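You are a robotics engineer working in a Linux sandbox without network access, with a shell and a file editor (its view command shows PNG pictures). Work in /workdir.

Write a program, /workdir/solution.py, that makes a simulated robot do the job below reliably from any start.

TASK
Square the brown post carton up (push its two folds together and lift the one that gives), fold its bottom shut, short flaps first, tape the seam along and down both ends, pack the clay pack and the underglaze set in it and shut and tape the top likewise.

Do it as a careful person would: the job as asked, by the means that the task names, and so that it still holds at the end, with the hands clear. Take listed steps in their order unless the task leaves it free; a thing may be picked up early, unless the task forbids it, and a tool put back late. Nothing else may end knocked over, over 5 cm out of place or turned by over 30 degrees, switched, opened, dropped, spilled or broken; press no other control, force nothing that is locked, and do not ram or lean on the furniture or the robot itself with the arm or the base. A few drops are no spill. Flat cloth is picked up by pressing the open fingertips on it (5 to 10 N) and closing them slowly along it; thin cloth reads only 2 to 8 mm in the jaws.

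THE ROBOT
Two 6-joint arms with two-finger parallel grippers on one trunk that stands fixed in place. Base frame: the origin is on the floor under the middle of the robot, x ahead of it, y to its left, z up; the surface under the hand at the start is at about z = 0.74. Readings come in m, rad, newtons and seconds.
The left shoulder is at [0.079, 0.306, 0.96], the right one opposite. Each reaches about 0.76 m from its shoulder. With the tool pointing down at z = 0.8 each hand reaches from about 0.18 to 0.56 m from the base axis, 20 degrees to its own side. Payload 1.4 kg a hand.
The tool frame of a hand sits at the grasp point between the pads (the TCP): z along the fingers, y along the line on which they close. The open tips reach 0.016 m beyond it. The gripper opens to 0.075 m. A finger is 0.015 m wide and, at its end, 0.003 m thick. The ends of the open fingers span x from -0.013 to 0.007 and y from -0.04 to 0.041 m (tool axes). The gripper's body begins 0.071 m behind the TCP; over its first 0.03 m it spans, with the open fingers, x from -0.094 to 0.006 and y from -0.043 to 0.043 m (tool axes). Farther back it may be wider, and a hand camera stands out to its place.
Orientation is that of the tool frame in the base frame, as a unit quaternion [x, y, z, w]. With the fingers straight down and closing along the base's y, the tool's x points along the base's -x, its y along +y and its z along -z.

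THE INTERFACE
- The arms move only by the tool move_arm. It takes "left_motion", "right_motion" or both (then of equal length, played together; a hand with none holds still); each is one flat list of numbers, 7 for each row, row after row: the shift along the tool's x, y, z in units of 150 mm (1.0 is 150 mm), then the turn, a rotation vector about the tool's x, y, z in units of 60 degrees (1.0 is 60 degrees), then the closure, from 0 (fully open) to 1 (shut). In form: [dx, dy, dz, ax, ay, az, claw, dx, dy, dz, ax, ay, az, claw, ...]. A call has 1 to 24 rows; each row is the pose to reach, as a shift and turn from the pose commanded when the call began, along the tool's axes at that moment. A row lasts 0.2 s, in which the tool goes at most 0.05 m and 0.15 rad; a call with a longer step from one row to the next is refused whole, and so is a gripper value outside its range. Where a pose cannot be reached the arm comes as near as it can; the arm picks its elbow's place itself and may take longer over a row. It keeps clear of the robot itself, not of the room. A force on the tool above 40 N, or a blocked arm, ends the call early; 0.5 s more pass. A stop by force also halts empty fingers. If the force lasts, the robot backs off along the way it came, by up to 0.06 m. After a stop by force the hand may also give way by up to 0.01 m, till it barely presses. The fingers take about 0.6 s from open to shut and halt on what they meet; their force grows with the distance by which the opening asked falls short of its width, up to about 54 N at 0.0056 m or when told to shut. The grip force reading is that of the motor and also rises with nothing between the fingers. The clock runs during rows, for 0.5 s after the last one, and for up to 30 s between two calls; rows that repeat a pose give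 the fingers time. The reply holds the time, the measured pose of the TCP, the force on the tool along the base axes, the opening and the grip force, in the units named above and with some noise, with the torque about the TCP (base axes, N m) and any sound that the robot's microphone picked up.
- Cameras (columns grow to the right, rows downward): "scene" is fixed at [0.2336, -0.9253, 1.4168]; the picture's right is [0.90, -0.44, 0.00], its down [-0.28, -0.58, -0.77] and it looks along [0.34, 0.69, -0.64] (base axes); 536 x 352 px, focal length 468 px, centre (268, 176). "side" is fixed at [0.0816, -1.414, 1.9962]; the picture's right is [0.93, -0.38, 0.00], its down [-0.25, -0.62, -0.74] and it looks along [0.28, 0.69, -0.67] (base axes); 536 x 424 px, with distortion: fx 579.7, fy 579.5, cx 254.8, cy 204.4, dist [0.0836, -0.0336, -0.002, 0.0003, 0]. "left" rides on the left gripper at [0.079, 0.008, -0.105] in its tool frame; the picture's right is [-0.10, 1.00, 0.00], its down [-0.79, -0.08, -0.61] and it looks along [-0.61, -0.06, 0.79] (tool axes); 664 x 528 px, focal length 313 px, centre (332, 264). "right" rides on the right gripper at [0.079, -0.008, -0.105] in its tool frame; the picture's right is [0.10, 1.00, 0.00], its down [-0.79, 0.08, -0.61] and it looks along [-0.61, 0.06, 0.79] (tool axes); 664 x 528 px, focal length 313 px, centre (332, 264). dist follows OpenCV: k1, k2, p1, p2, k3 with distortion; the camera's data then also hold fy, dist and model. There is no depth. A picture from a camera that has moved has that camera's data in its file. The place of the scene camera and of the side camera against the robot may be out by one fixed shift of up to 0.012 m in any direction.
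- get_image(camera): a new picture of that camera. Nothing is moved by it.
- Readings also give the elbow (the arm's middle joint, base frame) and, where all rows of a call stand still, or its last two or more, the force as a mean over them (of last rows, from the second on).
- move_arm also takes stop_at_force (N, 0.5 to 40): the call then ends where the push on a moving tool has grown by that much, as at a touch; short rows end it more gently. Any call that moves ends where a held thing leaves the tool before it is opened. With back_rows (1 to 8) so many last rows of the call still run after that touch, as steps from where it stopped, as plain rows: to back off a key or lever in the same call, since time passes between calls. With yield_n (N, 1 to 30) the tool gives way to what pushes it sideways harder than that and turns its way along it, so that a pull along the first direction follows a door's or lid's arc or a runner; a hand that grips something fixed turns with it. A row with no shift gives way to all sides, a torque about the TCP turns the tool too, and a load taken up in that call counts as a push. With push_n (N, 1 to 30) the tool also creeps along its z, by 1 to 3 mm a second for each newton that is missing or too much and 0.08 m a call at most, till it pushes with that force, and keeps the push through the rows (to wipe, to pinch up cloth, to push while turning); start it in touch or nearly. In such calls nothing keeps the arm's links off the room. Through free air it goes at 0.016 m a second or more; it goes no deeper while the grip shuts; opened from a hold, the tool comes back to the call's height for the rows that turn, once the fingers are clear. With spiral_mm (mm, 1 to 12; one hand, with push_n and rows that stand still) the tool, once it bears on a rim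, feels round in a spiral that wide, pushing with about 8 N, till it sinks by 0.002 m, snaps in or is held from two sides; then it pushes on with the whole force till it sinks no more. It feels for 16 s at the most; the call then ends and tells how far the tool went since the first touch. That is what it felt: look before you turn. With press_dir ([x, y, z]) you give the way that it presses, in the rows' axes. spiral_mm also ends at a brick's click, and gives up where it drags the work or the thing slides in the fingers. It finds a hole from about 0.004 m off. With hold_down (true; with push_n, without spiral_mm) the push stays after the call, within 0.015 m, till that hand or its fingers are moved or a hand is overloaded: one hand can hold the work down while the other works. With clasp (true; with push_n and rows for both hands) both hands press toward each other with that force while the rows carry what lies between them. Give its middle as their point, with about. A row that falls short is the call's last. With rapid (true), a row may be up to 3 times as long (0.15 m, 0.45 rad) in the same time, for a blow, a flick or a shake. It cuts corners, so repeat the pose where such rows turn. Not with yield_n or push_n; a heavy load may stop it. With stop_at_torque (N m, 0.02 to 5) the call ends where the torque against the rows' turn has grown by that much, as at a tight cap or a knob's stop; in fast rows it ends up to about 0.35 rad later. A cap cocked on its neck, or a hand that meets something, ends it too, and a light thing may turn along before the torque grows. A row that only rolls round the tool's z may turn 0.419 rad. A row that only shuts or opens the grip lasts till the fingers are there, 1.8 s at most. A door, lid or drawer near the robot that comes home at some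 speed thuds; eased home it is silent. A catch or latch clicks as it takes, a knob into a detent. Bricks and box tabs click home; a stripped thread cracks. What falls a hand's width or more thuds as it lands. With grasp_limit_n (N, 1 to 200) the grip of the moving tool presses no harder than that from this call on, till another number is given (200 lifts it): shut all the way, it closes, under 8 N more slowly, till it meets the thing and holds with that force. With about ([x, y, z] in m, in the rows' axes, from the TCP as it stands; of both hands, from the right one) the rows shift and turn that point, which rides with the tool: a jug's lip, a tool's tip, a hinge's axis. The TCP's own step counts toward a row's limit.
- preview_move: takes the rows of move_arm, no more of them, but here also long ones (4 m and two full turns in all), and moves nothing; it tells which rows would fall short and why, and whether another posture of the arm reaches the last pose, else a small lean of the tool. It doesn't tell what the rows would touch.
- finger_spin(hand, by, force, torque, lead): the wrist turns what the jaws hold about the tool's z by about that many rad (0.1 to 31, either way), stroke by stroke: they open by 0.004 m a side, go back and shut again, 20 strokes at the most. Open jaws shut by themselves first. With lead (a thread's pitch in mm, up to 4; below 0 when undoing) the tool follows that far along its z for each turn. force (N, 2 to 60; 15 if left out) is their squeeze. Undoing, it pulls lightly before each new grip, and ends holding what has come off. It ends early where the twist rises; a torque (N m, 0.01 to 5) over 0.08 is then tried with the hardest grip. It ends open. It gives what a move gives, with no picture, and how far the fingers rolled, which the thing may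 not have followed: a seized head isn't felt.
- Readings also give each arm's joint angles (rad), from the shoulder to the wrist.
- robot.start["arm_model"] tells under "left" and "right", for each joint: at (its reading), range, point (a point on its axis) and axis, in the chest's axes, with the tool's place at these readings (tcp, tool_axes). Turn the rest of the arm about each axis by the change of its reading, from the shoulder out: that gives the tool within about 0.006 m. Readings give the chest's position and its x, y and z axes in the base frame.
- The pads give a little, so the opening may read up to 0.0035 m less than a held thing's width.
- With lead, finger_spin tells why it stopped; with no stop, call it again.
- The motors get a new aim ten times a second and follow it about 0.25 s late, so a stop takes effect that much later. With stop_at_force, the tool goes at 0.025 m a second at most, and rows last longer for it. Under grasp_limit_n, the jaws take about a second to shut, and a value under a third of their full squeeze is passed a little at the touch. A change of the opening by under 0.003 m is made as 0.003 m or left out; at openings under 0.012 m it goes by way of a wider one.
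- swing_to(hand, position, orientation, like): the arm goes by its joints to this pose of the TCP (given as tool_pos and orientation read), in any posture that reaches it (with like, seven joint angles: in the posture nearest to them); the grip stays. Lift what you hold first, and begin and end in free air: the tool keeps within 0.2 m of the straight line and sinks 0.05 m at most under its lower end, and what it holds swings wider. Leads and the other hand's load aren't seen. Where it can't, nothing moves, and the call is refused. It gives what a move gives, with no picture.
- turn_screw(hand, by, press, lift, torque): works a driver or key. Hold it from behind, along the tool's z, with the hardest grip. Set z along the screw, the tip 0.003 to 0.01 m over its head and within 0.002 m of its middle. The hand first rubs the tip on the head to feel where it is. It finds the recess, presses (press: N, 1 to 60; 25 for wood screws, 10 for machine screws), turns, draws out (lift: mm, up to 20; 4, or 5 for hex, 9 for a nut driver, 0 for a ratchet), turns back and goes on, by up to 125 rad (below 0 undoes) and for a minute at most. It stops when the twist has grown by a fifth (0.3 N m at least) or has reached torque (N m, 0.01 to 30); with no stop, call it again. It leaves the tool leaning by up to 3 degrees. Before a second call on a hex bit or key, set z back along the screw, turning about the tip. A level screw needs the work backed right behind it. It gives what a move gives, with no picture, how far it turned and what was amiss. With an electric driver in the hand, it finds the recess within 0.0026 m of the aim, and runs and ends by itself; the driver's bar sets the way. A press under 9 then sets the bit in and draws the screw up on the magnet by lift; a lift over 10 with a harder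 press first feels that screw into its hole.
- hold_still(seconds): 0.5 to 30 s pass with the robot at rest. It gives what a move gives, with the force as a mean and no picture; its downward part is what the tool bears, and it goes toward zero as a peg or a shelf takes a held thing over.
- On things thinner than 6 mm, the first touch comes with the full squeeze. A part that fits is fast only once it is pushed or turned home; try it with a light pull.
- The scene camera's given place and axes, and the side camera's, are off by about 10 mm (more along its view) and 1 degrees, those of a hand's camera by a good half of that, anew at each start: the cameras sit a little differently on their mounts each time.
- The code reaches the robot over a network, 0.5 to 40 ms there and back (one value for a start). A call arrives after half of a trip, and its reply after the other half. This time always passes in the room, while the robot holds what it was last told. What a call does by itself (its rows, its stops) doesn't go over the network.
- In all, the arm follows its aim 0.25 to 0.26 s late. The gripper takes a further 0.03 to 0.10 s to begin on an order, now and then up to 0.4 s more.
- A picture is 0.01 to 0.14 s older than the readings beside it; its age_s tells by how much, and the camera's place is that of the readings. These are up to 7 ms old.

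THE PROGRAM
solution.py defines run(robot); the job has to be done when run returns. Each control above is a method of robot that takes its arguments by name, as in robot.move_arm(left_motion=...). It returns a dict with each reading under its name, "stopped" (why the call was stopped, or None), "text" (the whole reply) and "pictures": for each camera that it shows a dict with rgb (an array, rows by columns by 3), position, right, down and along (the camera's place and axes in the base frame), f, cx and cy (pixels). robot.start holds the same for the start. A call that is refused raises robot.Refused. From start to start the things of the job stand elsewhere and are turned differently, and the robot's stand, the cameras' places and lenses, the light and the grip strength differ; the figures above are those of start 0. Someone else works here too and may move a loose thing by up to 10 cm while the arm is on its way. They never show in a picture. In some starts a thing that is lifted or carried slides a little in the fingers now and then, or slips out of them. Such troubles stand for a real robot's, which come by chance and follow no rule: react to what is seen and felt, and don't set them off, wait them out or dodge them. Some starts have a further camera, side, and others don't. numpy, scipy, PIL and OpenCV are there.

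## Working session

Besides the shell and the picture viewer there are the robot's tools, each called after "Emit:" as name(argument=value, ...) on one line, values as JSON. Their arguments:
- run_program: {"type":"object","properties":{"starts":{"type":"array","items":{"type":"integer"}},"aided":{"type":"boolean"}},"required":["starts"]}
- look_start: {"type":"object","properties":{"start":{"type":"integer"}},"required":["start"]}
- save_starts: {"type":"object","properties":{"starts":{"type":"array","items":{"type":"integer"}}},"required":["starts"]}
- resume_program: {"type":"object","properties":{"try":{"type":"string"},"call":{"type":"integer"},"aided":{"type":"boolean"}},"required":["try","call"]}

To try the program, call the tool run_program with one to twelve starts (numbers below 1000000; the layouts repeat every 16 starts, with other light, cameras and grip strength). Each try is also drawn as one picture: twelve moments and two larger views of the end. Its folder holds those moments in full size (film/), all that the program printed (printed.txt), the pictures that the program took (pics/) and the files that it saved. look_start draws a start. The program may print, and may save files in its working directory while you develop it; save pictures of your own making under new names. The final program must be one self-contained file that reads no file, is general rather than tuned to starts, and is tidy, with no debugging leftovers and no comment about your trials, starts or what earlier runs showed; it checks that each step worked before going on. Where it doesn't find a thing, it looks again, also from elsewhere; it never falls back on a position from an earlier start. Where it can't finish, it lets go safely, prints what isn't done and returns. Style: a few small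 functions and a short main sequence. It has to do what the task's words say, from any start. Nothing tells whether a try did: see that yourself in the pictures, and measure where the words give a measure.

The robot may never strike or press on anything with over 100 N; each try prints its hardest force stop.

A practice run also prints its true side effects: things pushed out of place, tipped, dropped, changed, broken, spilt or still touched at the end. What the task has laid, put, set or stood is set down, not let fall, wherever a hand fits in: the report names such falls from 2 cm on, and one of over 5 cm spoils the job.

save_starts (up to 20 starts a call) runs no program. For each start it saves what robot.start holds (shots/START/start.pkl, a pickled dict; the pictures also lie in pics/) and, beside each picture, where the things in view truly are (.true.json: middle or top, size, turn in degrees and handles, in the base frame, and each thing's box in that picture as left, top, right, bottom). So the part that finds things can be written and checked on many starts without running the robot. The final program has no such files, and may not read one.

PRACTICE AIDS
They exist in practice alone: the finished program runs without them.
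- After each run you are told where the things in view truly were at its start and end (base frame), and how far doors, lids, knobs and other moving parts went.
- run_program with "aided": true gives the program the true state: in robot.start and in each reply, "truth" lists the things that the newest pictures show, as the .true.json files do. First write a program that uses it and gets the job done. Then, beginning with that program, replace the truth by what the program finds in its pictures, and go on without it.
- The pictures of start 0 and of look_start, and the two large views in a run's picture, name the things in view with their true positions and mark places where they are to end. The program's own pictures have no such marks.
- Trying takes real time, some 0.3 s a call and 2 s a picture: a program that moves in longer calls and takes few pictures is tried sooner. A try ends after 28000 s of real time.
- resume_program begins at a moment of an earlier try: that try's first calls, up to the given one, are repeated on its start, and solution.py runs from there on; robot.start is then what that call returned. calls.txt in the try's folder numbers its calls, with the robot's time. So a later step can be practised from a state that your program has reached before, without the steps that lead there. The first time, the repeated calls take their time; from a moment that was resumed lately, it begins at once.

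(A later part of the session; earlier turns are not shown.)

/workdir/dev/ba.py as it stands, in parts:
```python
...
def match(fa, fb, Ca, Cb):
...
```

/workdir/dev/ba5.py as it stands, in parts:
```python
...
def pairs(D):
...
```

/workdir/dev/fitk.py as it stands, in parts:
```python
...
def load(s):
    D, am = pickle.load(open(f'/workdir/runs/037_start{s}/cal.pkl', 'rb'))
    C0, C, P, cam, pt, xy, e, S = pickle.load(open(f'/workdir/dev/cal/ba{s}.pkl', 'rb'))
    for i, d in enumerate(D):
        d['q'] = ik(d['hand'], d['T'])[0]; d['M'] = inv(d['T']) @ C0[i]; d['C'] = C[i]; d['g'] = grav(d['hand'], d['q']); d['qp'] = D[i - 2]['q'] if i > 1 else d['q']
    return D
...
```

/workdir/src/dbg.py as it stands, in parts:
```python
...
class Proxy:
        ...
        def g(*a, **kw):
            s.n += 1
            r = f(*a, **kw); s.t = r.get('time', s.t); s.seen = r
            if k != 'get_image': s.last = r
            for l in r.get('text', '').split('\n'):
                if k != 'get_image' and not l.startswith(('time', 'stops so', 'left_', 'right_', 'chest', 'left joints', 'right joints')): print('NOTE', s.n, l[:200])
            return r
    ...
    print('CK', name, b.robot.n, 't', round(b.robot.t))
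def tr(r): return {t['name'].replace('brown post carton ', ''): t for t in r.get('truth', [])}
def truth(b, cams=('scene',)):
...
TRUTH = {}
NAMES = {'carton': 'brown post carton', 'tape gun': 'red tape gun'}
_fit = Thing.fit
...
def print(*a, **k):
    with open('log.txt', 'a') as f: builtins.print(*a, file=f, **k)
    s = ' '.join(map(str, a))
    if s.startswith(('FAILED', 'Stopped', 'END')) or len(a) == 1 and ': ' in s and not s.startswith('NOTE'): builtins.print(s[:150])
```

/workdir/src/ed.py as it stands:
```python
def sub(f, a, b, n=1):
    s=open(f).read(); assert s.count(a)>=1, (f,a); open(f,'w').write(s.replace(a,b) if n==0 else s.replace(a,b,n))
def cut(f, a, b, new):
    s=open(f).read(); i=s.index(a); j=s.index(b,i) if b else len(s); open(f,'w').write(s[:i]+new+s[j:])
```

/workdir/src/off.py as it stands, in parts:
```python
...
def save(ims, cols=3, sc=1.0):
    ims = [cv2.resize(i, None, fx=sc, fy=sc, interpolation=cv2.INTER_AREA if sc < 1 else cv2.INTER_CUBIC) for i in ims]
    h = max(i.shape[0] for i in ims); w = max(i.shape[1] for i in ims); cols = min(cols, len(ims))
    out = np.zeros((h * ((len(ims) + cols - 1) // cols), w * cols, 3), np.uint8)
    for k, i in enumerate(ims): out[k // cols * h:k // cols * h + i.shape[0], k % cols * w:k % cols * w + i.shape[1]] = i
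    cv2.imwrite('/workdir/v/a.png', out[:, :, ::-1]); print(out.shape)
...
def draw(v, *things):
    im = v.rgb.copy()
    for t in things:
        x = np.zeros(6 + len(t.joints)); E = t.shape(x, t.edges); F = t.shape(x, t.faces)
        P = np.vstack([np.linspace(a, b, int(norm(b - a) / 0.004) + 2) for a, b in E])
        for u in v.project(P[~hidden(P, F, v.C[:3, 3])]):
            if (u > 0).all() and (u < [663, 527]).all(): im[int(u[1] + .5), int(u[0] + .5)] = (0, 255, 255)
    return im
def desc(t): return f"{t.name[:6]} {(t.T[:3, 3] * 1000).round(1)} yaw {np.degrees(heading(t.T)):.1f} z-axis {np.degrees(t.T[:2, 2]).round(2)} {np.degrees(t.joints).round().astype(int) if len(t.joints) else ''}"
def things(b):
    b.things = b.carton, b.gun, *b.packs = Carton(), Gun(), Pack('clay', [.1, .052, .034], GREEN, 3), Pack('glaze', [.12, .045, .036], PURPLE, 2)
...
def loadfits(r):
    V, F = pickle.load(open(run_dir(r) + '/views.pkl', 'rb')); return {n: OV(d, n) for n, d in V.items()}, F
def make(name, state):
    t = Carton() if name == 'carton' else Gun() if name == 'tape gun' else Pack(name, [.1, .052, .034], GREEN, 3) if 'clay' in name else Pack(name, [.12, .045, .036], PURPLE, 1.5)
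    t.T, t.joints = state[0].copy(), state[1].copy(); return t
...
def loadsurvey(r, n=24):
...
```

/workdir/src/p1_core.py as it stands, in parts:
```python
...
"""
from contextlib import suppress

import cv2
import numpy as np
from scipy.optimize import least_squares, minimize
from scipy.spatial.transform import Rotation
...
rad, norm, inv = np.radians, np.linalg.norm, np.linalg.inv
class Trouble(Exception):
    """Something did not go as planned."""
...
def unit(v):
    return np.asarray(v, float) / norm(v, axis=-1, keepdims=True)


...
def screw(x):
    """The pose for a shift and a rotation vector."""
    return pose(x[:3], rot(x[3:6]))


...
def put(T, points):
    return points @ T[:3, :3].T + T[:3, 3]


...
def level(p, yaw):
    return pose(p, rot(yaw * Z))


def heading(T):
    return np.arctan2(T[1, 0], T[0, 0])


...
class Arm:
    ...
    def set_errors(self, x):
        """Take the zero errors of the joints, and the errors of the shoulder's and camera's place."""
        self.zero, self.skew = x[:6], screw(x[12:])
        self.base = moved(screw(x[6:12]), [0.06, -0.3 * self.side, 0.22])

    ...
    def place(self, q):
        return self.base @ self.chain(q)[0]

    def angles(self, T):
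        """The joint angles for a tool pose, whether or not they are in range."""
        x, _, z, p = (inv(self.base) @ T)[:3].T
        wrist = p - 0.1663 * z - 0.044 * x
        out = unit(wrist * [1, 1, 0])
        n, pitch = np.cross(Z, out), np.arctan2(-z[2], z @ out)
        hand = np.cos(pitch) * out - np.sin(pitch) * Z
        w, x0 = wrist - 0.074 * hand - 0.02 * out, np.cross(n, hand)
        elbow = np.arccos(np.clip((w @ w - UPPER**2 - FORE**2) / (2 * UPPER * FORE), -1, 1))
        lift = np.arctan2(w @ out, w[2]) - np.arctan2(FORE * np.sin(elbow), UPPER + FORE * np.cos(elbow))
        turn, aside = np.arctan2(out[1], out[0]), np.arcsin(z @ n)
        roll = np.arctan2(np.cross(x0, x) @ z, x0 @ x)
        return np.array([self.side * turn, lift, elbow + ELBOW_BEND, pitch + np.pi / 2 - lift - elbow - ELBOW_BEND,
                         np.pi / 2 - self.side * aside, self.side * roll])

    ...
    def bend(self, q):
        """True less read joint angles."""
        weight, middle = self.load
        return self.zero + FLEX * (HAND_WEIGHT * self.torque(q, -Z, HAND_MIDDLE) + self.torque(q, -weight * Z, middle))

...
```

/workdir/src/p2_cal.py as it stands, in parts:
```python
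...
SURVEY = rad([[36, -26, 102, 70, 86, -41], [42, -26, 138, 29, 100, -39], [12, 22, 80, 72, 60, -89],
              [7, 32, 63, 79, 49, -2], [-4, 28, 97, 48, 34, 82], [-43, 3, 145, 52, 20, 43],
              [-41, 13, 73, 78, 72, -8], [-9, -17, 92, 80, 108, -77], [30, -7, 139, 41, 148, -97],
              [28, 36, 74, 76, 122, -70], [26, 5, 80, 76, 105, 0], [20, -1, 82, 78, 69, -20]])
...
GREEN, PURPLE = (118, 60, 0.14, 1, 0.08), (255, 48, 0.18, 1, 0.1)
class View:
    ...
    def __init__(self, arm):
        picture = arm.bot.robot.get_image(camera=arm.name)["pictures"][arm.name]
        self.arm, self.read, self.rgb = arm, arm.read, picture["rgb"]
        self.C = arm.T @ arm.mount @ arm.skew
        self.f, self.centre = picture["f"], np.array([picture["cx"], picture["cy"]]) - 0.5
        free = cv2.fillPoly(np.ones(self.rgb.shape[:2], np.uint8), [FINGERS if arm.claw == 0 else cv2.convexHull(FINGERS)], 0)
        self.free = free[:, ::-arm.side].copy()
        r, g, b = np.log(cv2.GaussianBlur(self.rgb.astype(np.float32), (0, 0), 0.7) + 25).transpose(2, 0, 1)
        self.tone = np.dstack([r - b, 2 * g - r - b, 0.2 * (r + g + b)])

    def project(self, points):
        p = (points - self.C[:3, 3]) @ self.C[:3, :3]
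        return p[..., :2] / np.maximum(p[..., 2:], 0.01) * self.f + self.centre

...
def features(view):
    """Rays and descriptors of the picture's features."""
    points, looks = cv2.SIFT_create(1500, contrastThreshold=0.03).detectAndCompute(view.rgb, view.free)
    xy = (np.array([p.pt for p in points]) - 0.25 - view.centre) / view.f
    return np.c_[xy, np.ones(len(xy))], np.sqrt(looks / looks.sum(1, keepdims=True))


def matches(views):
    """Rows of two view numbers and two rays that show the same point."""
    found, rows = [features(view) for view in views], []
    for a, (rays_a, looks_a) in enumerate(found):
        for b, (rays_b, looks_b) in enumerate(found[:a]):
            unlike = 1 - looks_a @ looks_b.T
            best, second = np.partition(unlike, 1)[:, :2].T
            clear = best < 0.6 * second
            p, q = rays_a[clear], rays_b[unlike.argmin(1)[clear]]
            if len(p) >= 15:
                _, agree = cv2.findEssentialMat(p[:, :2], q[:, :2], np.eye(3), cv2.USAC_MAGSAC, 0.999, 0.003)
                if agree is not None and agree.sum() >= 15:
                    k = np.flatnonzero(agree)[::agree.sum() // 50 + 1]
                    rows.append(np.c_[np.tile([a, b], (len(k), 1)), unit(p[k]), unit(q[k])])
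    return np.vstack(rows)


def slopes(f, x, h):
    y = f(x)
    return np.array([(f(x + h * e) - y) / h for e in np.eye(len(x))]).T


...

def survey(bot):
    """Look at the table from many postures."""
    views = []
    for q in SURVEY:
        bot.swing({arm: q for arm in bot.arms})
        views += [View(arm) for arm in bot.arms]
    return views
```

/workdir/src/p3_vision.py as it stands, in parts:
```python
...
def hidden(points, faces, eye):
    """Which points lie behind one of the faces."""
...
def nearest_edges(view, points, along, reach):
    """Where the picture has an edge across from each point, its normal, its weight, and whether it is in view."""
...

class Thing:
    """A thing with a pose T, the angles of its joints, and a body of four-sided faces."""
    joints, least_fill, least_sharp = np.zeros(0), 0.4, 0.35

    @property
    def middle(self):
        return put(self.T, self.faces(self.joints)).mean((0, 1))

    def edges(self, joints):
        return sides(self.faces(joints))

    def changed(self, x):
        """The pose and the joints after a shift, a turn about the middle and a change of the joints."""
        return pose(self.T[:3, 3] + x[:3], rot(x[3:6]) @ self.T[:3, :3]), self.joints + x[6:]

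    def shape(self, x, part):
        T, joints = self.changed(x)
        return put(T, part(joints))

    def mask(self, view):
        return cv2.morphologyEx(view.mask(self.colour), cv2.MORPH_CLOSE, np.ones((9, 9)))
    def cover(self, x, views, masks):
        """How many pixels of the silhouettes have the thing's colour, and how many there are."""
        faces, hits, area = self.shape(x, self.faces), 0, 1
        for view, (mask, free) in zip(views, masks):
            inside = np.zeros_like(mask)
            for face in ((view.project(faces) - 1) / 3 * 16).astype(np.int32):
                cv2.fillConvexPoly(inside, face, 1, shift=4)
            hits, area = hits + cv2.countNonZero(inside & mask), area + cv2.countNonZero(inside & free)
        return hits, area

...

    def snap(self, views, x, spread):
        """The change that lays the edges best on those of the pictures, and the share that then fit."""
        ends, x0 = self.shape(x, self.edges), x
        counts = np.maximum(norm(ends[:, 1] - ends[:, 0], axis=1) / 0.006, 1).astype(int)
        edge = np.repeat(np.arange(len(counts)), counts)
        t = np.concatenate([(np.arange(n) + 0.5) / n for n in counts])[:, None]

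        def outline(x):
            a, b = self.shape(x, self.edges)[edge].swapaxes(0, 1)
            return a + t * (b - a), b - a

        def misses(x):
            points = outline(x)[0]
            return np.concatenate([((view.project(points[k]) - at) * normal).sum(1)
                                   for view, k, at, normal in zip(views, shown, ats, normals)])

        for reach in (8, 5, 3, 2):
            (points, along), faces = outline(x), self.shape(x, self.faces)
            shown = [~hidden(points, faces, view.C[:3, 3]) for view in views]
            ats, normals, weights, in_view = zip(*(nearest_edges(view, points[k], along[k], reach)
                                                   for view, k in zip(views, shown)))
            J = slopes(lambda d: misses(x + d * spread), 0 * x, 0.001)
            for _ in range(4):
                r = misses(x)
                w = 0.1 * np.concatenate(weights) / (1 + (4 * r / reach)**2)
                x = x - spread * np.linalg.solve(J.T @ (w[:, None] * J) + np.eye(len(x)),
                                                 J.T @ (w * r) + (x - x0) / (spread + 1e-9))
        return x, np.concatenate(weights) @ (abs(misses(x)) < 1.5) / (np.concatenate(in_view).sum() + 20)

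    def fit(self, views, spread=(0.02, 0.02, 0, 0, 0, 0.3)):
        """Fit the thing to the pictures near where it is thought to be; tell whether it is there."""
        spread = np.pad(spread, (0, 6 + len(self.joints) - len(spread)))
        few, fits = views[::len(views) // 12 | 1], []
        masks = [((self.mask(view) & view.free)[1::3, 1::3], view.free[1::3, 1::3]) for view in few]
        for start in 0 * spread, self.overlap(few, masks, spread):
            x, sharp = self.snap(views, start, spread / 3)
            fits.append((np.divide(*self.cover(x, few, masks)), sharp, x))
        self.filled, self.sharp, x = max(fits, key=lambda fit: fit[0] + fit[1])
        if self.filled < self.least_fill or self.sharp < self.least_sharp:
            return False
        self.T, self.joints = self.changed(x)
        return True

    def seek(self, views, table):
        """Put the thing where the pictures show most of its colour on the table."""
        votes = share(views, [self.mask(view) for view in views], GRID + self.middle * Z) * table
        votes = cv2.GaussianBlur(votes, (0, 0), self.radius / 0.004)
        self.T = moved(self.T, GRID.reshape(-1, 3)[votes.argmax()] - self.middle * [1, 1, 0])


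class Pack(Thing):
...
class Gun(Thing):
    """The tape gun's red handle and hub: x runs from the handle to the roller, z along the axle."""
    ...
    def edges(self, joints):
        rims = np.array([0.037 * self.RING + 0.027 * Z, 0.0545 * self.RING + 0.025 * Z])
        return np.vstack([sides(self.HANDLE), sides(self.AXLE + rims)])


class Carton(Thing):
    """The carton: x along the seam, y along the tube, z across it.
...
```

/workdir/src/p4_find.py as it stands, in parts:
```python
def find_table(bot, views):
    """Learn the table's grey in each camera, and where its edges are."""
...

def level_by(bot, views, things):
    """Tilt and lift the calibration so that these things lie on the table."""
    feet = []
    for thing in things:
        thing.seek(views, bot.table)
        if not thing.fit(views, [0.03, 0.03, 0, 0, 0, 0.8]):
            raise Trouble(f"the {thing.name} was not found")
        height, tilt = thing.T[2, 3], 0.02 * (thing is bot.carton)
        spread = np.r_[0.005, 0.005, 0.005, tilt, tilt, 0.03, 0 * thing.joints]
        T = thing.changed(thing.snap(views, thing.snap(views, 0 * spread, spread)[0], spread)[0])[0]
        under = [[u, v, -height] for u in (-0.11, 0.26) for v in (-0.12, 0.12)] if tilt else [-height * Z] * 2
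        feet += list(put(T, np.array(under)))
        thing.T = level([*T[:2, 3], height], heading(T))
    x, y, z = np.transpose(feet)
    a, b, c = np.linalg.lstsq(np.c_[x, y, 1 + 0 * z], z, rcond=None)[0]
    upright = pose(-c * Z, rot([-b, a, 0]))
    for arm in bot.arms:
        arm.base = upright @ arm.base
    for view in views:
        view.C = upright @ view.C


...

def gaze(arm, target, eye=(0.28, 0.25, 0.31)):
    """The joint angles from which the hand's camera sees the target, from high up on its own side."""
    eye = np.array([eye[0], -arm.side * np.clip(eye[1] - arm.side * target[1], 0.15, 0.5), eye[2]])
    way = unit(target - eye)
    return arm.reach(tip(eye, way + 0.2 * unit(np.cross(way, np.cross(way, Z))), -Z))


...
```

```bash
cd /workdir/src; mkdir -p old && cp p*.py old/ && cat > e.py <<'EOF'
from ed import *
sub('p2_cal.py', '''    """Rows of two view numbers and two rays that show the same point."""
    found, rows = [features(view) for view in views], []
    for a, (rays_a, looks_a) in enumerate(found):
        for b, (rays_b, looks_b) in enumerate(found[:a]):
            unlike = 1 - looks_a @ looks_b.T
            best, second = np.partition(unlike, 1)[:, :2].T
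            clear = best < 0.6 * second
            p, q = rays_a[clear], rays_b[unlike.argmin(1)[clear]]
            if len(p) >= 15:
                _, agree = cv2.findEssentialMat(p[:, :2], q[:, :2], np.eye(3), cv2.USAC_MAGSAC, 0.999, 0.003)
                if agree is not None and agree.sum() >= 15:
                    k = np.flatnonzero(agree)[::agree.sum() // 50 + 1]
                    rows.append(np.c_[np.tile([a, b], (len(k), 1)), unit(p[k]), unit(q[k])])
    return np.vstack(rows)
''', '''    """Rows of the numbers of two views from one camera, and of two rays that show the same point."""
    found, rows = [features(view) for view in views], [np.zeros((0, 8))]
    for a, b in combinations(range(len(views)), 2):
        if views[a].arm is views[b].arm:
            unlike = 1 - found[a][1] @ found[b][1].T
            best, second = np.partition(unlike, 1)[:, :2].T
            clear = best < 0.6 * second
            p, q = found[a][0][clear], found[b][0][unlike.argmin(1)[clear]]
            if len(p) >= 15:
                _, agree = cv2.findEssentialMat(p[:, :2], q[:, :2], np.eye(3), cv2.USAC_MAGSAC, 0.999, 0.003)
                if agree is not None and agree.sum() >= 15:
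                    k = np.flatnonzero(agree)[::agree.sum() // 50 + 1]
                    rows.append(np.c_[np.tile([a, b], (len(k), 1)), unit(p[k]), unit(q[k])])
    return np.vstack(rows)
''')
sub('p1_core.py', 'from contextlib import suppress\n', 'from contextlib import suppress\nfrom itertools import combinations\n')
sub('p1_core.py', 'least_squares, minimize', 'least_squares')
cut('p2_cal.py', 'def slopes', 'def survey', '''def solve(misses, x, weights, widths):
    """Least squares that keeps x small and heeds a miss the less the farther it lies beyond each step's width."""
    y = misses(x)
    J = np.array([(misses(x + 1e-4 * e) - y) / 1e-4 for e in np.eye(len(x))]).T
    for width in widths:
        r = misses(x)
        w = weights / (1 + (r / width)**2)
        x = x - np.linalg.solve(J.T @ (w[:, None] * J) + np.eye(len(x)), J.T @ (w * r) + x)
    return x


class Calibration:
    """The arms' errors, fitted so that rays to the same point meet and that things lie flat on the table."""
    SPREAD = np.repeat([0.012, 0.05, 0.05, 0.05, 0.05, 0.05, 0.02, 0.008, 0.005, 0.01], [1] * 6 + [3] * 4)
    PLAY, SLIDE = np.repeat([0.0005, 0.0018], 3), np.array([0.02, 0.02, 0, 0, 0, 0.1])

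    def __init__(self, bot, views):
        self.bot, self.views, self.pairs, self.x = bot, views, matches(views), np.zeros(36 + 6 * len(views))
        for width in np.geomspace(20, 0.5, 5):
            self.x = solve(self.gaps, self.x, 0.5 / width**2, [width] * 4)
        if (abs(self.gaps(self.x)) < 1).sum() < max(300, 0.6 * len(self.pairs)):
            raise Trouble("the pictures do not agree with the arms' readings")

    def gaps(self, x):
        """Place arms and cameras by x; give by how many pixels the rays miss each other."""
        for arm, errors in zip(self.bot.arms, x[:36].reshape(2, 18)):
            arm.set_errors(errors * self.SPREAD)
        for view, play in zip(self.views, x[36:].reshape(-1, 6)):
            view.C = view.arm.camera(view.read) @ screw(play * self.PLAY)
        A, B = np.array([view.C for view in self.views])[self.pairs[:, :2].T.astype(int)]
        p, q = (A[:, :3, :3] @ self.pairs[:, 2:5, None])[..., 0], (B[:, :3, :3] @ self.pairs[:, 5:, None])[..., 0]
        m, n = np.cross((A - B)[:, :3, 3], p), np.cross((A - B)[:, :3, 3], q)
        return (m * q).sum(1) / np.sqrt((m * m + n * n).sum(1)) * self.views[0].f

    def refine(self, things, marks, widths):
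        """Take in the marks of things, and slide the things over the table to match."""
        def poses(x):
            return {thing: thing.changed(np.r_[slide * self.SLIDE, 0 * thing.joints])[0]
                    for thing, slide in zip(things, x[len(self.x):].reshape(-1, 6))}

        def misses(x):
            gaps, T = self.gaps(x[:len(self.x)]), poses(x)
            return np.concatenate([gaps, *(mark.misses(T[mark.thing], mark.thing.joints) for mark in marks)])

        weights = np.concatenate([np.full(len(self.pairs), 2.0), *(0.1 * mark.weights for mark in marks)])
        widths = [np.where(np.arange(len(weights)) < len(self.pairs), 0.5, width) for width in widths]
        x = solve(misses, np.r_[self.x, np.zeros(6 * len(things))], weights, widths)
        misses(x)
        for thing, T in poses(x).items():
            thing.T = T
        self.x = x[:len(self.x)]


''')
sub('p2_cal.py', 'self.C = arm.T @ arm.mount @ arm.skew', 'self.C = arm.camera(arm.read)')
sub('p1_core.py', '''    def angles(self, T):''', '''    def camera(self, read):
        return self.place(read + self.bend(read)) @ self.mount @ self.skew

    def angles(self, T):''')
sub('p3_vision.py', '''class Thing:
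''', '''class Marks:
    """Points on a thing's edges, each paired with the nearest edge in the pictures."""

    def __init__(self, thing, views, T, joints, reach):
        ends, faces = put(T, thing.edges(joints)), put(T, thing.faces(joints))
        counts = np.maximum(norm(ends[:, 1] - ends[:, 0], axis=1) / 0.006, 1).astype(int)
        self.thing, self.views, self.edge = thing, views, np.repeat(np.arange(len(counts)), counts)
        self.part = np.concatenate([(np.arange(n) + 0.5) / n for n in counts])[:, None]
        points, along = self.points(T, joints), (ends[:, 1] - ends[:, 0])[self.edge]
        self.shown = [~hidden(points, faces, view.C[:3, 3]) for view in views]
        self.at, self.normals, self.weights, self.in_view = map(np.concatenate, zip(*(
            nearest_edges(view, points[k], along[k], reach) for view, k in zip(views, self.shown))))

    def points(self, T, joints):
        a, b = put(T, self.thing.edges(joints))[self.edge].swapaxes(0, 1)
        return a + self.part * (b - a)

    def misses(self, T, joints):
        points = self.points(T, joints)
        at = np.vstack([view.project(points[k]) for view, k in zip(self.views, self.shown)])
        return ((at - self.at) * self.normals).sum(1)


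class Thing:
''')
cut('p3_vision.py', '    def snap(', '    def fit(', '''    def snap(self, views, start, spread):
        """The change that lays the edges best on those of the pictures, and the share that then fit."""
        def misses(x):
            return marks.misses(*self.changed(start + x * spread))

        x = 0 * start
        for reach in (8, 5, 3, 2):
            marks = Marks(self, views, *self.changed(start + x * spread), reach)
            x = solve(misses, x, 0.1 * marks.weights, [reach / 4] * 4)
        return start + x * spread, marks.weights @ (abs(misses(x)) < 1.5) / (marks.in_view.sum() + 20)

''')
sub('p3_vision.py', '''    def shape(self, x, part):
        T, joints = self.changed(x)
        return put(T, part(joints))

''', '')
sub('p3_vision.py', '''        faces, hits, area = self.shape(x, self.faces), 0, 1
''', '''        T, joints = self.changed(x)
        faces, hits, area = put(T, self.faces(joints)), 0, 1
''')
cut('p4_find.py', 'def level_by', 'def gaze', '''def find(bot, thing, views, spread):
    thing.seek(views, bot.table)
    if not thing.fit(views, spread):
        raise Trouble(f"the {thing.name} was not found")


def tie_arms(bot, views, calibration):
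    """Bring both arms to agree on where the things lie: first on the carton, which each finds for itself."""
    marks = []
    for arm in bot.arms:
        carton, own = Carton(), [view for view in views if view.arm is arm]
        find(bot, carton, own, [0.03, 0.03, 0.02, 0.03, 0.03, 0.8])
        marks.append(Marks(bot.carton, own, carton.T, carton.joints, 3))
    bot.carton.T = level([*carton.T[:2, 3], bot.carton.T[2, 3]], heading(carton.T))
    for widths in [100, 30], [10, 3, 1]:
        calibration.refine([bot.carton], marks, widths)
    for thing in bot.things[1:]:
        find(bot, thing, views, [0.03, 0.03, 0, 0, 0, 0.8])
    for reach in 5, 3:
        marks = [Marks(thing, views, thing.T, thing.joints, reach) for thing in bot.things]
        calibration.refine(bot.things, marks, [reach / 4] * 4)


def get_bearings(bot):
    bot.carton, bot.gun = Carton(), Gun()
    bot.packs = [Pack("clay pack", [0.1, 0.052, 0.034], GREEN, 3), Pack("underglaze set", [0.12, 0.045, 0.036], PURPLE, 1.5)]
    bot.things = [bot.carton, bot.gun, *bot.packs]
    views = survey(bot)
    calibration = Calibration(bot, views)
    find_table(bot, views)
    tie_arms(bot, views, calibration)
    find_table(bot, views)
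    bot.gun.home = bot.gun.T


''')
sub('off.py', "x = np.zeros(6 + len(t.joints)); E = t.shape(x, t.edges); F = t.shape(x, t.faces)", "E = put(t.T, t.edges(t.joints)); F = put(t.T, t.faces(t.joints))")
EOF
python3 e.py; cat > o_2.py <<'EOF'
from off import *
import off
NAMES = {'carton': 'brown post carton', 'tape gun': 'red tape gun'}
for r in sys.argv[1:]:
    b, V = loadsurvey(r); off.survey = lambda b: V; t0 = time.time()
    try: get_bearings(b)
    except Trouble as e: print(r, e, [(t.name[:4], round(getattr(t, 'filled', 0), 2), round(getattr(t, 'sharp', 0), 2)) for t in b.things]); continue
    print(r, 'time %.0f' % (time.time() - t0), 'front', round(b.front, 3), round(b.left_edge, 3), [(t.name[:4], round(t.filled, 2), round(t.sharp, 2)) for t in b.things[1:]])
    for arm in b.arms: print('   ', arm.name, np.degrees(arm.zero).round(1), (arm.base[:3, 3] * 1000).round(), np.degrees(Rotation.from_matrix(arm.base[:3, :3]).as_rotvec()).round(1))
    W, F = loadfits(r); s = '   '
    for f in F:
        if len(f[1]) > 2: continue
        vs = [W[n] for n in f[1]]; g = f[5].get(NAMES.get(f[0], f[0]))
        if g is None: continue
        for v in vs: v.C = getattr(b, v.hand).camera(v.read)
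        t = make(f[0], f[3]); t.least_fill = 0.5; t.fit(vs); p = put(t.T, -0.0765 * Z) if t.name == 'carton' else t.T[:3, 3]; p0 = put(f[3][0], -0.0765 * Z) if t.name == 'carton' else f[3][0][:3, 3]
        s += f"{f[0][0] + f[0][1]}{len(vs)} {((p - g['centre'])[:2] * 1000).round().astype(int)}/{((p0 - g['centre'])[:2] * 1000).round().astype(int)} s{t.sharp:.2f}; "
        if len(s) > 420: break
    print(s)
EOF
python3 o_2.py 059_start3 059_start2 059_start0 059_start1 059_start5 059_start6
```

```text
059_start3 the tape gun was not found [('cart', 0, 0), ('tape', np.float64(0.95), np.float64(0.23)), ('clay', 0, 0), ('unde', 0, 0)]
059_start2 time 44 front 0.25 0.268 [('tape', np.float64(0.77), np.float64(0.82)), ('clay', np.float64(0.91), np.float64(0.8)), ('unde', np.float64(0.93), np.float64(0.86))]
    left [ 0.2  0.3  0.3  0.7 -0.5  6.4] [ 66. 306. 225.] [ 0.2 -0.7 -0.1]
    right [ 0.3  0.6  0.8 -2.8  1.1  3.3] [  55. -305.  230.] [ 0.2 -0.7  0.1]
   
059_start0 time 77 front 0.354 0.268 [('tape', np.float64(0.8), np.float64(0.78)), ('clay', np.float64(0.86), np.float64(0.71)), ('unde', np.float64(0.88), np.float64(0.47))]
    left [ 0.5 -1.   0.8 -3.   1.9 -3.6] [ 53. 299. 223.] [-0.1 -0.  -0.2]
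    right [ 0.4 -1.   0.1  0.7  1.8  2.4] [  66. -299.  218.] [0.2 0.2 0.2]
   cl2 [2 2]/[12 -3] s0.75; cl2 [0 3]/[12 -3] s0.73; cl2 [-2  4]/[12 -2] s0.65; cl1 [2 2]/[2 7] s0.68; cl1 [3 8]/[11 -4] s0.70; un2 [5 1]/[15  2] s0.55; un2 [1 2]/[13  0] s0.65; un2 [0 2]/[15  1] s0.65; un2 [1 4]/[13  2] s0.68; un2 [2 3]/[13  1] s0.67; 
059_start1 time 76 front 0.338 0.368 [('tape', np.float64(0.83), np.float64(0.77)), ('clay', np.float64(0.97), np.float64(0.79)), ('unde', np.float64(0.93), np.float64(0.8))]
    left [ 0.1  0.1  0.8  3.3 -0.7 -1. ] [ 66. 303. 216.] [ 0.1 -1.2 -0. ]
    right [ 0.2 -0.4 -0.2  1.5  0.1  2.7] [  54. -303.  217.] [ 0.1 -0.1  0.1]
   un1 [-11   1]/[-15  -1] s0.68; un1 [-11   4]/[-15   2] s0.76; cl1 [ 2 -4]/[ 1 -7] s0.71; cl2 [-17   2]/[-17   1] s0.66; cl1 [ 3 -3]/[ 0 -5] s0.87; cl2 [-19   0]/[-18   1] s0.64; cl1 [ 12 -12]/[ 10 -14] s0.47; cl2 [-18   0]/[-16   0] s0.62; cl1 [ 0 -3]/[-3 -3] s0.75; cl1 [-13   4]/[-17   2] s0.72; ca2 [-13  -1]/[-15   0] s0.64; ca2 [-16   0]/[-16   0] s0.23; ca2 [-13   0]/[-16   0] s0.64; ca2 [-12   1]/[-15  -1] s0.51; 
059_start5 time 39 front 0.258 0.364 [('tape', np.float64(0.83), np.float64(0.84)), ('clay', np.float64(0.9), np.float64(0.84)), ('unde', np.float64(0.97), np.float64(0.92))]
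    left [-0.  -0.3  0.4 -3.9 -1.8  2.2] [ 57. 302. 225.] [ 0.4 -0.6  0. ]
    right [-0.1  0.5  0.7 -2.5  0.4 -3.8] [  63. -302.  224.] [ 0.3 -0.8 -0. ]
   un1 [10 -5]/[ 0 -8] s0.84; un1 [12 -5]/[ 4 -4] s0.87; cl1 [10 -5]/[ 5 -9] s0.87; cl1 [12 -5]/[ 5 -5] s0.87; ca2 [ 5 -9]/[ 7 -6] s0.65; ca2 [ 6 -6]/[ 6 -6] s0.20; ca2 [10 -6]/[ 8 -5] s0.72; ca2 [ 9 -8]/[ 7 -7] s0.64; ca2 [ 9 -9]/[ 7 -6] s0.67; ca2 [20  7]/[47 14] s0.37; ca2 [10 -4]/[ 8 -2] s0.58; ca2 [11 -3]/[11  0] s0.52; ta1 [ 9 -7]/[ 7 -5] s0.70; ta1 [ -73 -127]/[ -73 -127] s0.08; ta1 [28  1]/[30  1] s0.63; ca2 [11 -2]/[9 1] s0.62; 
059_start6 time 34 front 0.302 0.42 [('tape', np.float64(0.84), np.float64(0.78)), ('clay', np.float64(0.94), np.float64(0.84)), ('unde', np.float64(0.92), np.float64(0.88))]
    left [-0.1 -0.1  0.7  1.5 -1.1 -3.1] [ 70. 302. 219.] [-0.  -0.8  0. ]
    right [ 0.  -0.3  0.4 -2.7 -0.8 -3.3] [  52. -302.  223.] [ 0.2 -0.2  0. ]
   cl1 [0 2]/[-3  0] s0.49; cl1 [0 2]/[-3  0] s0.86; un1 [ 7 -2]/[ 4 -3] s0.71; un2 [-3  2]/[-4  2] s0.76; un1 [4 0]/[ 2 -1] s0.77; un2 [-4  4]/[-4  3] s0.71; un1 [2 1]/[ 0 -1] s0.70; un1 [-2  4]/[-1  2] s0.70; ca2 [-3 -2]/[-5 -1] s0.66; ca2 [-4  1]/[-4  1] s0.21; ca2 [-2  1]/[-5  1] s0.63; ca2 [-1 -3]/[-4 -1] s0.53; ca2 [-2 -2]/[-4  0] s0.60; ca2 [0 0]/[-4  0] s0.64; ta1 [-2 -1]/[-1  1] s0.69; ca2 [-1  2]/[-4  2] s0.48; 
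```

```bash
cd /workdir/src; cat > o_4.py <<'EOF'
from off import *
b, V = loadsurvey(sys.argv[1]); things(b); t0 = time.time()
def show(tag):
    print(tag, round(time.time() - t0))
    for arm in b.arms: print('   ', arm.name, np.degrees(arm.zero).round(1), (arm.base[:3, 3] * 1000).round(), np.degrees(Rotation.from_matrix(arm.base[:3, :3]).as_rotvec()).round(1))
P = matches(V); print('match', time.time() - t0)
c = Calibration(b, V); show('own'); g = abs(c.gaps(c.x)); P = c.pairs
for k in (0, 1):
    M = np.zeros((12, 12), int); N = M.copy()
    for (a, d), e in zip(P[:, :2].astype(int), g):
        if a % 2 == k: M[a // 2, d // 2] += 1; N[a // 2, d // 2] += e < 1
    print(' '.join(f'{i}-{j}:{N[i, j]}/{M[i, j]}' for i, j in zip(*M.nonzero())))
print(np.round(c.x[36:].reshape(-1, 6), 1)[1::2])
find_table(b, V)
for k in (0, 1):
    t = Carton(); t.least_fill = 0.5; t.least_sharp = 0.1; t.seek(V[k::2], b.table); t.fit(V[k::2], [0.03, 0.03, 0.02, 0.03, 0.03, 0.8]); print('   ', k, f'f{t.filled:.2f} s{t.sharp:.2f}', desc(t))
save([draw(v, t) for v in V[1::2]], 4, 0.5)
EOF
python3 o_4.py 059_start3
```

```text
match 4.681610107421875
own 20
    left [-0.  -0.1  0.2  1.7  0.4 -3. ] [ 60. 300. 220.] [ 0. -0.  0.]
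    right [ 0.   3.8  3.2  6.3 -0.8 -0.2] [  60. -300.  220.] [ 0. -0.  0.]
0-1:38/38 0-2:22/22 0-3:29/31 0-4:24/25 0-5:40/40 0-10:45/47 0-11:36/38 1-2:19/19 1-3:34/35 1-5:28/29 1-6:12/15 1-10:27/31 1-11:33/33 2-3:37/37 2-4:19/21 2-5:13/17 2-11:21/24 3-4:34/36 3-5:39/39 3-8:19/23 3-10:33/34 3-11:35/35 4-5:45/45 4-10:30/34 4-11:45/46 5-7:20/21 5-10:27/27 5-11:26/26 6-7:28/28 6-8:27/30 6-11:15/18 7-10:11/15 7-11:15/16 8-10:22/25 8-11:26/28 10-11:45/45
0-1:27/47 0-4:4/16 0-5:22/26 0-10:19/22 0-11:37/44 1-5:8/31 3-4:29/34 3-5:1/24 3-11:19/47 4-5:0/16 4-11:8/17 5-6:0/16 5-10:4/16 5-11:32/33 6-7:26/29 6-8:14/18 6-9:25/40 6-10:23/43 7-8:14/17 7-9:14/18 7-10:10/25 8-9:31/34 8-10:38/40 8-11:5/16 9-10:36/39 10-11:30/37
[[ 0.9  0.6  0.1 -1.6  0.6  2.7]
 [-1.4 -0.3  0.3  0.  -1.  -1.6]
 [ 0.   0.   0.   0.   0.   0. ]
 [ 0.9  0.4 -0.  -0.6  1.  -1. ]
 [ 0.3  1.8  0.4 -2.3  0.6  0.4]
 [-1.6 -0.8 -1.1  2.6 -3.1 -2. ]
 [-0.3  1.2  0.5 -2.2 -0.1 -0.7]
 [ 1.4  0.4 -0.  -0.6  2.5  0.2]
 [-1.6 -0.2 -0.4  0.  -2.  -0.2]
 [ 0.5 -1.7 -0.6  2.1  0.5  0.9]
 [ 1.7 -2.4 -0.5  3.8  2.9  1.8]
 [-1.1  1.1  1.4 -1.3 -1.9 -0.6]]
    0 f0.95 s0.66 carton [ 515.9 -156.    74.2] yaw -89.9 z-axis [ 1.06 -0.39] [2 0 0 0 0 0 0 0 0]
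    1 f0.94 s0.33 carton [ 479.6 -172.4   55.4] yaw -90.3 z-axis [ 3.04 -0.12] [2 0 0 0 0 0 0 0 0]
(792, 1328, 3)
```

View /workdir/v/a.png

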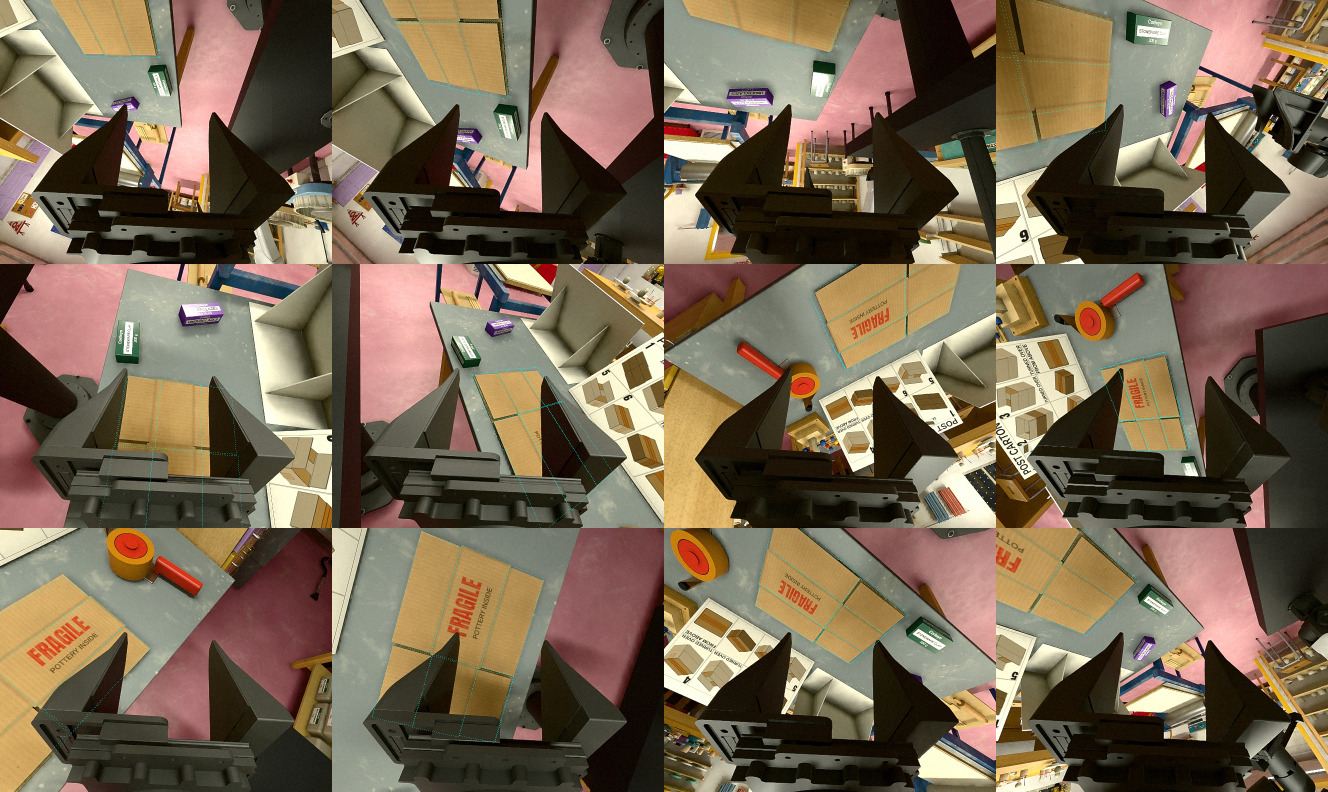

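```bash
cd /workdir/src; python3 - <<'EOF'
import json, glob, pickle
for s in range(16):
    print(s, [(n, {k: v for k, v in json.load(open(f)).items() if k not in ('position', 'right', 'down', 'along', 'age_s')}) for n in ('left', 'right') for f in glob.glob(f'/workdir/shots/{s}/pics/*{n}.json')])
print([json.load(open(f))['age_s'] for f in sorted(glob.glob('/workdir/runs/059_start3/pics/*right.json'))[1:13]])
EOF
```

```text
0 [('left', {'f': 312.8, 'cx': 332.0, 'cy': 264.0}), ('right', {'f': 312.8, 'cx': 332.0, 'cy': 264.0})]
1 [('left', {'f': 312.8, 'cx': 332.0, 'cy': 264.0}), ('right', {'f': 312.8, 'cx': 332.0, 'cy': 264.0})]
2 [('left', {'f': 312.8, 'cx': 332.0, 'cy': 264.0}), ('right', {'f': 312.8, 'cx': 332.0, 'cy': 264.0})]
3 [('left', {'f': 312.8, 'cx': 332.0, 'cy': 264.0}), ('right', {'f': 312.8, 'cx': 332.0, 'cy': 264.0})]
4 [('left', {'f': 312.8, 'cx': 332.0, 'cy': 264.0}), ('right', {'f': 312.8, 'cx': 332.0, 'cy': 264.0})]
5 [('left', {'f': 312.8, 'cx': 332.0, 'cy': 264.0}), ('right', {'f': 312.8, 'cx': 332.0, 'cy': 264.0})]
6 [('left', {'f': 312.8, 'cx': 332.0, 'cy': 264.0}), ('right', {'f': 312.8, 'cx': 332.0, 'cy': 264.0})]
7 [('left', {'f': 312.8, 'cx': 332.0, 'cy': 264.0}), ('right', {'f': 312.8, 'cx': 332.0, 'cy': 264.0})]
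8 [('left', {'f': 312.8, 'cx': 332.0, 'cy': 264.0}), ('right', {'f': 312.8, 'cx': 332.0, 'cy': 264.0})]
9 [('left', {'f': 312.8, 'cx': 332.0, 'cy': 264.0}), ('right', {'f': 312.8, 'cx': 332.0, 'cy': 264.0})]
10 [('left', {'f': 312.8, 'cx': 332.0, 'cy': 264.0}), ('right', {'f': 312.8, 'cx': 332.0, 'cy': 264.0})]
11 [('left', {'f': 312.8, 'cx': 332.0, 'cy': 264.0}), ('right', {'f': 312.8, 'cx': 332.0, 'cy': 264.0})]
12 [('left', {'f': 312.8, 'cx': 332.0, 'cy': 264.0}), ('right', {'f': 312.8, 'cx': 332.0, 'cy': 264.0})]
13 [('left', {'f': 312.8, 'cx': 332.0, 'cy': 264.0}), ('right', {'f': 312.8, 'cx': 332.0, 'cy': 264.0})]
14 [('left', {'f': 312.8, 'cx': 332.0, 'cy': 264.0}), ('right', {'f': 312.8, 'cx': 332.0, 'cy': 264.0})]
15 [('left', {'f': 312.8, 'cx': 332.0, 'cy': 264.0}), ('right', {'f': 312.8, 'cx': 332.0, 'cy': 264.0})]
[0.019, 0.018, 0.037, 0.043, 0.028, 0.041, 0.017, 0.026, 0.025, 0.027, 0.04, 0.039]
```

```bash
cd /workdir/src; cat > o_5.py <<'EOF'
from off import *
b, V = loadsurvey(sys.argv[1]); k = int(sys.argv[2]); V = V[k::2]; arm = b.arms[k]; P = matches(V); I = P[:, :2].T.astype(int)
prev = [SURVEY[-1]] + list(SURVEY[:-1]); sgn = np.sign(SURVEY - np.array(prev))
def gaps(x, extra):
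    z, sk, fl, sc, bl, f = x[:6] * 0.05, x[6:12] * np.repeat([0.005, 0.01], 3), x[12:18] * extra[0], x[18:24] * extra[1], x[24:30] * extra[2], x[30] * extra[3]
    arm.set_errors(np.r_[z, np.zeros(6), sk]); C = []
    for v, s in zip(V, sgn):
        d = arm.bend(v.read); C.append(arm.place(v.read + d + fl * (d - arm.zero) + sc * (v.read - SURVEY.mean(0)) + bl * s) @ arm.mount @ arm.skew)
    A, B = np.array(C)[I]; S = np.array([1, 1, 1 + f])
    p, q = (A[:, :3, :3] @ unit(P[:, 2:5] * S)[..., None])[..., 0], (B[:, :3, :3] @ unit(P[:, 5:] * S)[..., None])[..., 0]
    m, n = np.cross((A - B)[:, :3, 3], p), np.cross((A - B)[:, :3, 3], q)
    return (m * q).sum(1) / np.sqrt((m * m + n * n).sum(1)) * 313
for extra in [0, 0, 0, 0], [1, 0, 0, 0], [0, 0.02, 0, 0], [0, 0, 0.01, 0], [0, 0, 0, 0.02], [1, 0.02, 0.01, 0.02]:
    x = np.zeros(31)
    for w in np.geomspace(60, 1, 8): x = solve(lambda x: gaps(x, extra), x, 2 / w**2, [w] * 4)
    g = abs(gaps(x, extra)); print(extra, 'med %.2f <1 %.2f <3 %.2f' % (np.median(g), (g < 1).mean(), (g < 3).mean()), 'zero', np.degrees(x[:6] * .05).round(1), 'skew', x[6:12].round(1), 'fl', (x[12:18] * extra[0]).round(1), 'sc', (x[18:24] * extra[1]).round(3), 'bl', np.degrees(x[24:30] * extra[2]).round(2), (x[30] * extra[3]).round(3))
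print(np.degrees(np.array([v.read for v in V]) - SURVEY).round(1)[:, :].max(0), np.degrees(np.array([v.read for v in V]) - SURVEY).round(1).min(0))
EOF
python3 o_5.py 059_start3 1;  python3 o_5.py 059_start3 0
```

```text
[0, 0, 0, 0] med 1.28 <1 0.42 <3 0.74 zero [ 0.   8.5  2.7  5.5 -0.4  1.2] skew [ 0.2  0.5 -3.4 -3.8  0.2  0.2] fl [0. 0. 0. 0. 0. 0.] sc [0. 0. 0. 0. 0. 0.] bl [0. 0. 0. 0. 0. 0.] 0.0
[1, 0, 0, 0] med 0.78 <1 0.54 <3 0.82 zero [-0.   9.3 -0.1  8.2 -1.1 -0.4] skew [-0.7 -0.3  0.1 -0.3  0.6  0.7] fl [ 0.  -3.7 -2.5 -0.7 10.6 -0.3] sc [0. 0. 0. 0. 0. 0.] bl [0. 0. 0. 0. 0. 0.] 0.0
[0, 0.02, 0, 0] med 0.61 <1 0.65 <3 0.84 zero [ 0.   8.9 -1.9  8.1 -1.3 -1. ] skew [-1.2 -0.6  1.6 -0.7  0.5  0.7] fl [0. 0. 0. 0. 0. 0.] sc [-0.02  -0.014  0.011  0.039 -0.049  0.   ] bl [0. 0. 0. 0. 0. 0.] 0.0
[0, 0, 0.01, 0] med 0.87 <1 0.54 <3 0.80 zero [ 0.   8.6  1.2  3.8  0.  -0.8] skew [ 1.5 -1.5  0.2 -1.4 -1.2 -1.5] fl [0. 0. 0. 0. 0. 0.] sc [0. 0. 0. 0. 0. 0.] bl [ 0.16 -0.6   0.55 -0.34 -0.18  0.03] 0.0
[0, 0, 0, 0.02] med 1.09 <1 0.47 <3 0.74 zero [-0.   8.5  3.   5.2 -0.4  1.1] skew [ 0.3  0.9 -6.1 -3.2  0.1  0.1] fl [0. 0. 0. 0. 0. 0.] sc [0. 0. 0. 0. 0. 0.] bl [0. 0. 0. 0. 0. 0.] 0.036
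[1, 0.02, 0.01, 0.02] med 0.48 <1 0.75 <3 0.91 zero [-0.   6.4 -2.4  7.5 -1.9 -2.1] skew [-0.5 -0.8  1.1  0.7 -0.6 -0.5] fl [0.  3.9 0.8 1.5 3.1 0.4] sc [-0.032 -0.004  0.038  0.054 -0.017  0.004] bl [ 0.11 -0.79 -0.31 -0.04 -0.07 -0.21] 0.025
[0.8 0.2 0.9 0.4 0.4 1.6] [-0.5 -1.5 -1.2 -4.7 -0.4 -0.8]
[0, 0, 0, 0] med 0.31 <1 0.93 <3 0.97 zero [-0.  -0.2  0.3  1.4  0.4 -3. ] skew [ 0.3 -0.7 -0.3  0.5 -0.1  0.1] fl [0. 0. 0. 0. 0. 0.] sc [0. 0. 0. 0. 0. 0.] bl [0. 0. 0. 0. 0. 0.] 0.0
[1, 0, 0, 0] med 0.30 <1 0.94 <3 0.97 zero [-0.  -0.8  0.6  1.7  0.3 -3.1] skew [ 0.3 -0.6 -0.2  0.6 -0.1  0. ] fl [ 0.   0.5 -0.6 -0.2  0.3 -0.6] sc [0. 0. 0. 0. 0. 0.] bl [0. 0. 0. 0. 0. 0.] 0.0
[0, 0.02, 0, 0] med 0.31 <1 0.94 <3 0.97 zero [ 0.  -0.5  0.5  1.9  0.4 -3.1] skew [ 0.4 -0.7  0.1  0.6 -0.2  0. ] fl [0. 0. 0. 0. 0. 0.] sc [ 0.     0.003 -0.004 -0.006 -0.005 -0.   ] bl [0. 0. 0. 0. 0. 0.] 0.0
[0, 0, 0.01, 0] med 0.25 <1 0.95 <3 0.97 zero [-0.   0.4 -0.4  1.8  0.4 -3. ] skew [ 0.3 -0.8 -0.3  0.3 -0.1  0.1] fl [0. 0. 0. 0. 0. 0.] sc [0. 0. 0. 0. 0. 0.] bl [-0.1   0.07  0.1  -0.02 -0.03 -0.01] 0.0
[0, 0, 0, 0.02] med 0.29 <1 0.93 <3 0.97 zero [ 0.  -0.3  0.4  1.4  0.3 -3.1] skew [ 0.3 -0.8  0.4  0.3 -0.1  0.1] fl [0. 0. 0. 0. 0. 0.] sc [0. 0. 0. 0. 0. 0.] bl [0. 0. 0. 0. 0. 0.] -0.01
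[1, 0.02, 0.01, 0.02] med 0.20 <1 0.95 <3 0.97 zero [-0.   0.4  0.3  1.8  0.5 -3. ] skew [ 0.3 -0.8  0.2  0.3 -0.2 -0. ] fl [ 0.  -1.1 -0.4 -0.5 -0.3 -0.8] sc [ 0.002  0.003 -0.01  -0.012 -0.004 -0.001] bl [-0.1   0.05  0.1  -0.02 -0.04  0.04] -0.005
[ 0.6 -0.1  1.2  0.5  0.6  0.4] [-1.  -1.3 -0.5 -0.9 -0.9 -1.2]
```

```bash
cd /workdir/src; cat > o_6.py <<'EOF'
from off import *
b, V = loadsurvey(sys.argv[1]); k = int(sys.argv[2]); V = V[k::2]; arm = b.arms[k]; P = matches(V); I = P[:, :2].T.astype(int)
print(np.degrees(np.array([v.read for v in V]) - SURVEY).round(1))
def gaps(x, s):
    z, sk, d = x[:6] * 0.05, x[6:12] * np.repeat([0.005, 0.01], 3), x[12:].reshape(12, 6) * s
    arm.set_errors(np.r_[z, np.zeros(6), sk]); C = [arm.camera(v.read + e) for v, e in zip(V, d)]
    A, B = np.array(C)[I]
    p, q = (A[:, :3, :3] @ P[:, 2:5, None])[..., 0], (B[:, :3, :3] @ P[:, 5:, None])[..., 0]
    m, n = np.cross((A - B)[:, :3, 3], p), np.cross((A - B)[:, :3, 3], q)
    return (m * q).sum(1) / np.sqrt((m * m + n * n).sum(1)) * 313
for s in 0.01,:
    x = np.zeros(12 + 72)
    for w in np.geomspace(60, 0.5, 8): x = solve(lambda x: gaps(x, s), x, 1 / w**2, [w] * 4)
    g = abs(gaps(x, s)); print('med %.2f <1 %.2f <3 %.2f' % (np.median(g), (g < 1).mean(), (g < 3).mean()), 'zero', np.degrees(x[:6] * .05).round(1), 'skew', x[6:12].round(1)); print(np.degrees(x[12:].reshape(12, 6) * s).round(1))
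EOF
python3 o_6.py 059_start3 1; sed -n 1,8p ../runs/059_start3/calls.txt | tr '\n' ';'
```

```text
[[-0.2 -0.5  0.  -0.6  0.3 -0. ]
 [-0.1 -0.5 -0.3 -0.   0.  -0.1]
 [ 0.2 -1.   0.1 -0.5  0.   0.4]
 [ 0.2 -0.8 -0.1 -4.7  0.1  0.5]
 [ 0.1 -0.8 -0.   0.2  0.2  0.1]
 [ 0.8 -1.5  0.9 -1.2 -0.1  1.6]
 [ 0.   0.2 -1.2  0.4 -0.4 -0.2]
 [-0.1 -0.3 -0.5  0.4 -0.1 -0.2]
 [-0.  -0.2  0.4  0.3  0.1  0.8]
 [-0.5 -0.9  0.  -0.8  0.4 -0.8]
 [-0.2 -0.7 -0.2  0.2  0.  -0.4]
 [ 0.1 -0.4 -0.3 -0.1  0.1  0.2]]
med 0.18 <1 0.92 <3 0.95 zero [-0.   1.7  0.9  7.6 -2.2 -0.8] skew [-1.4 -0.2  0.5 -0.1 -0.4  0. ]
[[-0.6  0.1 -0.8  1.  -0.4  0. ]
 [-0.3 -0.1  0.  -0.3  0.  -0. ]
 [ 0.   0.   0.   0.   0.   0. ]
 [-0.3 -0.6 -0.4 -0.4  0.6  0.4]
 [-1.1  0.3 -0.2 -0.9  0.6 -0.6]
 [ 2.3  0.   0.6  0.4 -0.4 -0.8]
 [ 0.4 -0.3 -0.1  0.4  0.   0.3]
 [ 0.1 -0.5  0.5  1.  -0.2 -0. ]
 [-0.6  0.7 -0.   0.  -0.5 -0.3]
 [ 0.  -0.   0.1  0.4 -0.   0.3]
 [-0.3  0.2  0.3 -0.6 -0.3 -0. ]
 [ 0.4  0.3 -0.1 -0.8  0.4  0.7]]
1 3.2 s move_arm;2 3.3 s get_image;3 3.3 s get_image;4 5.8 s move_arm;5 5.8 s get_image;6 5.8 s get_image;7 8.9 s move_arm;8 8.9 s get_image;
```

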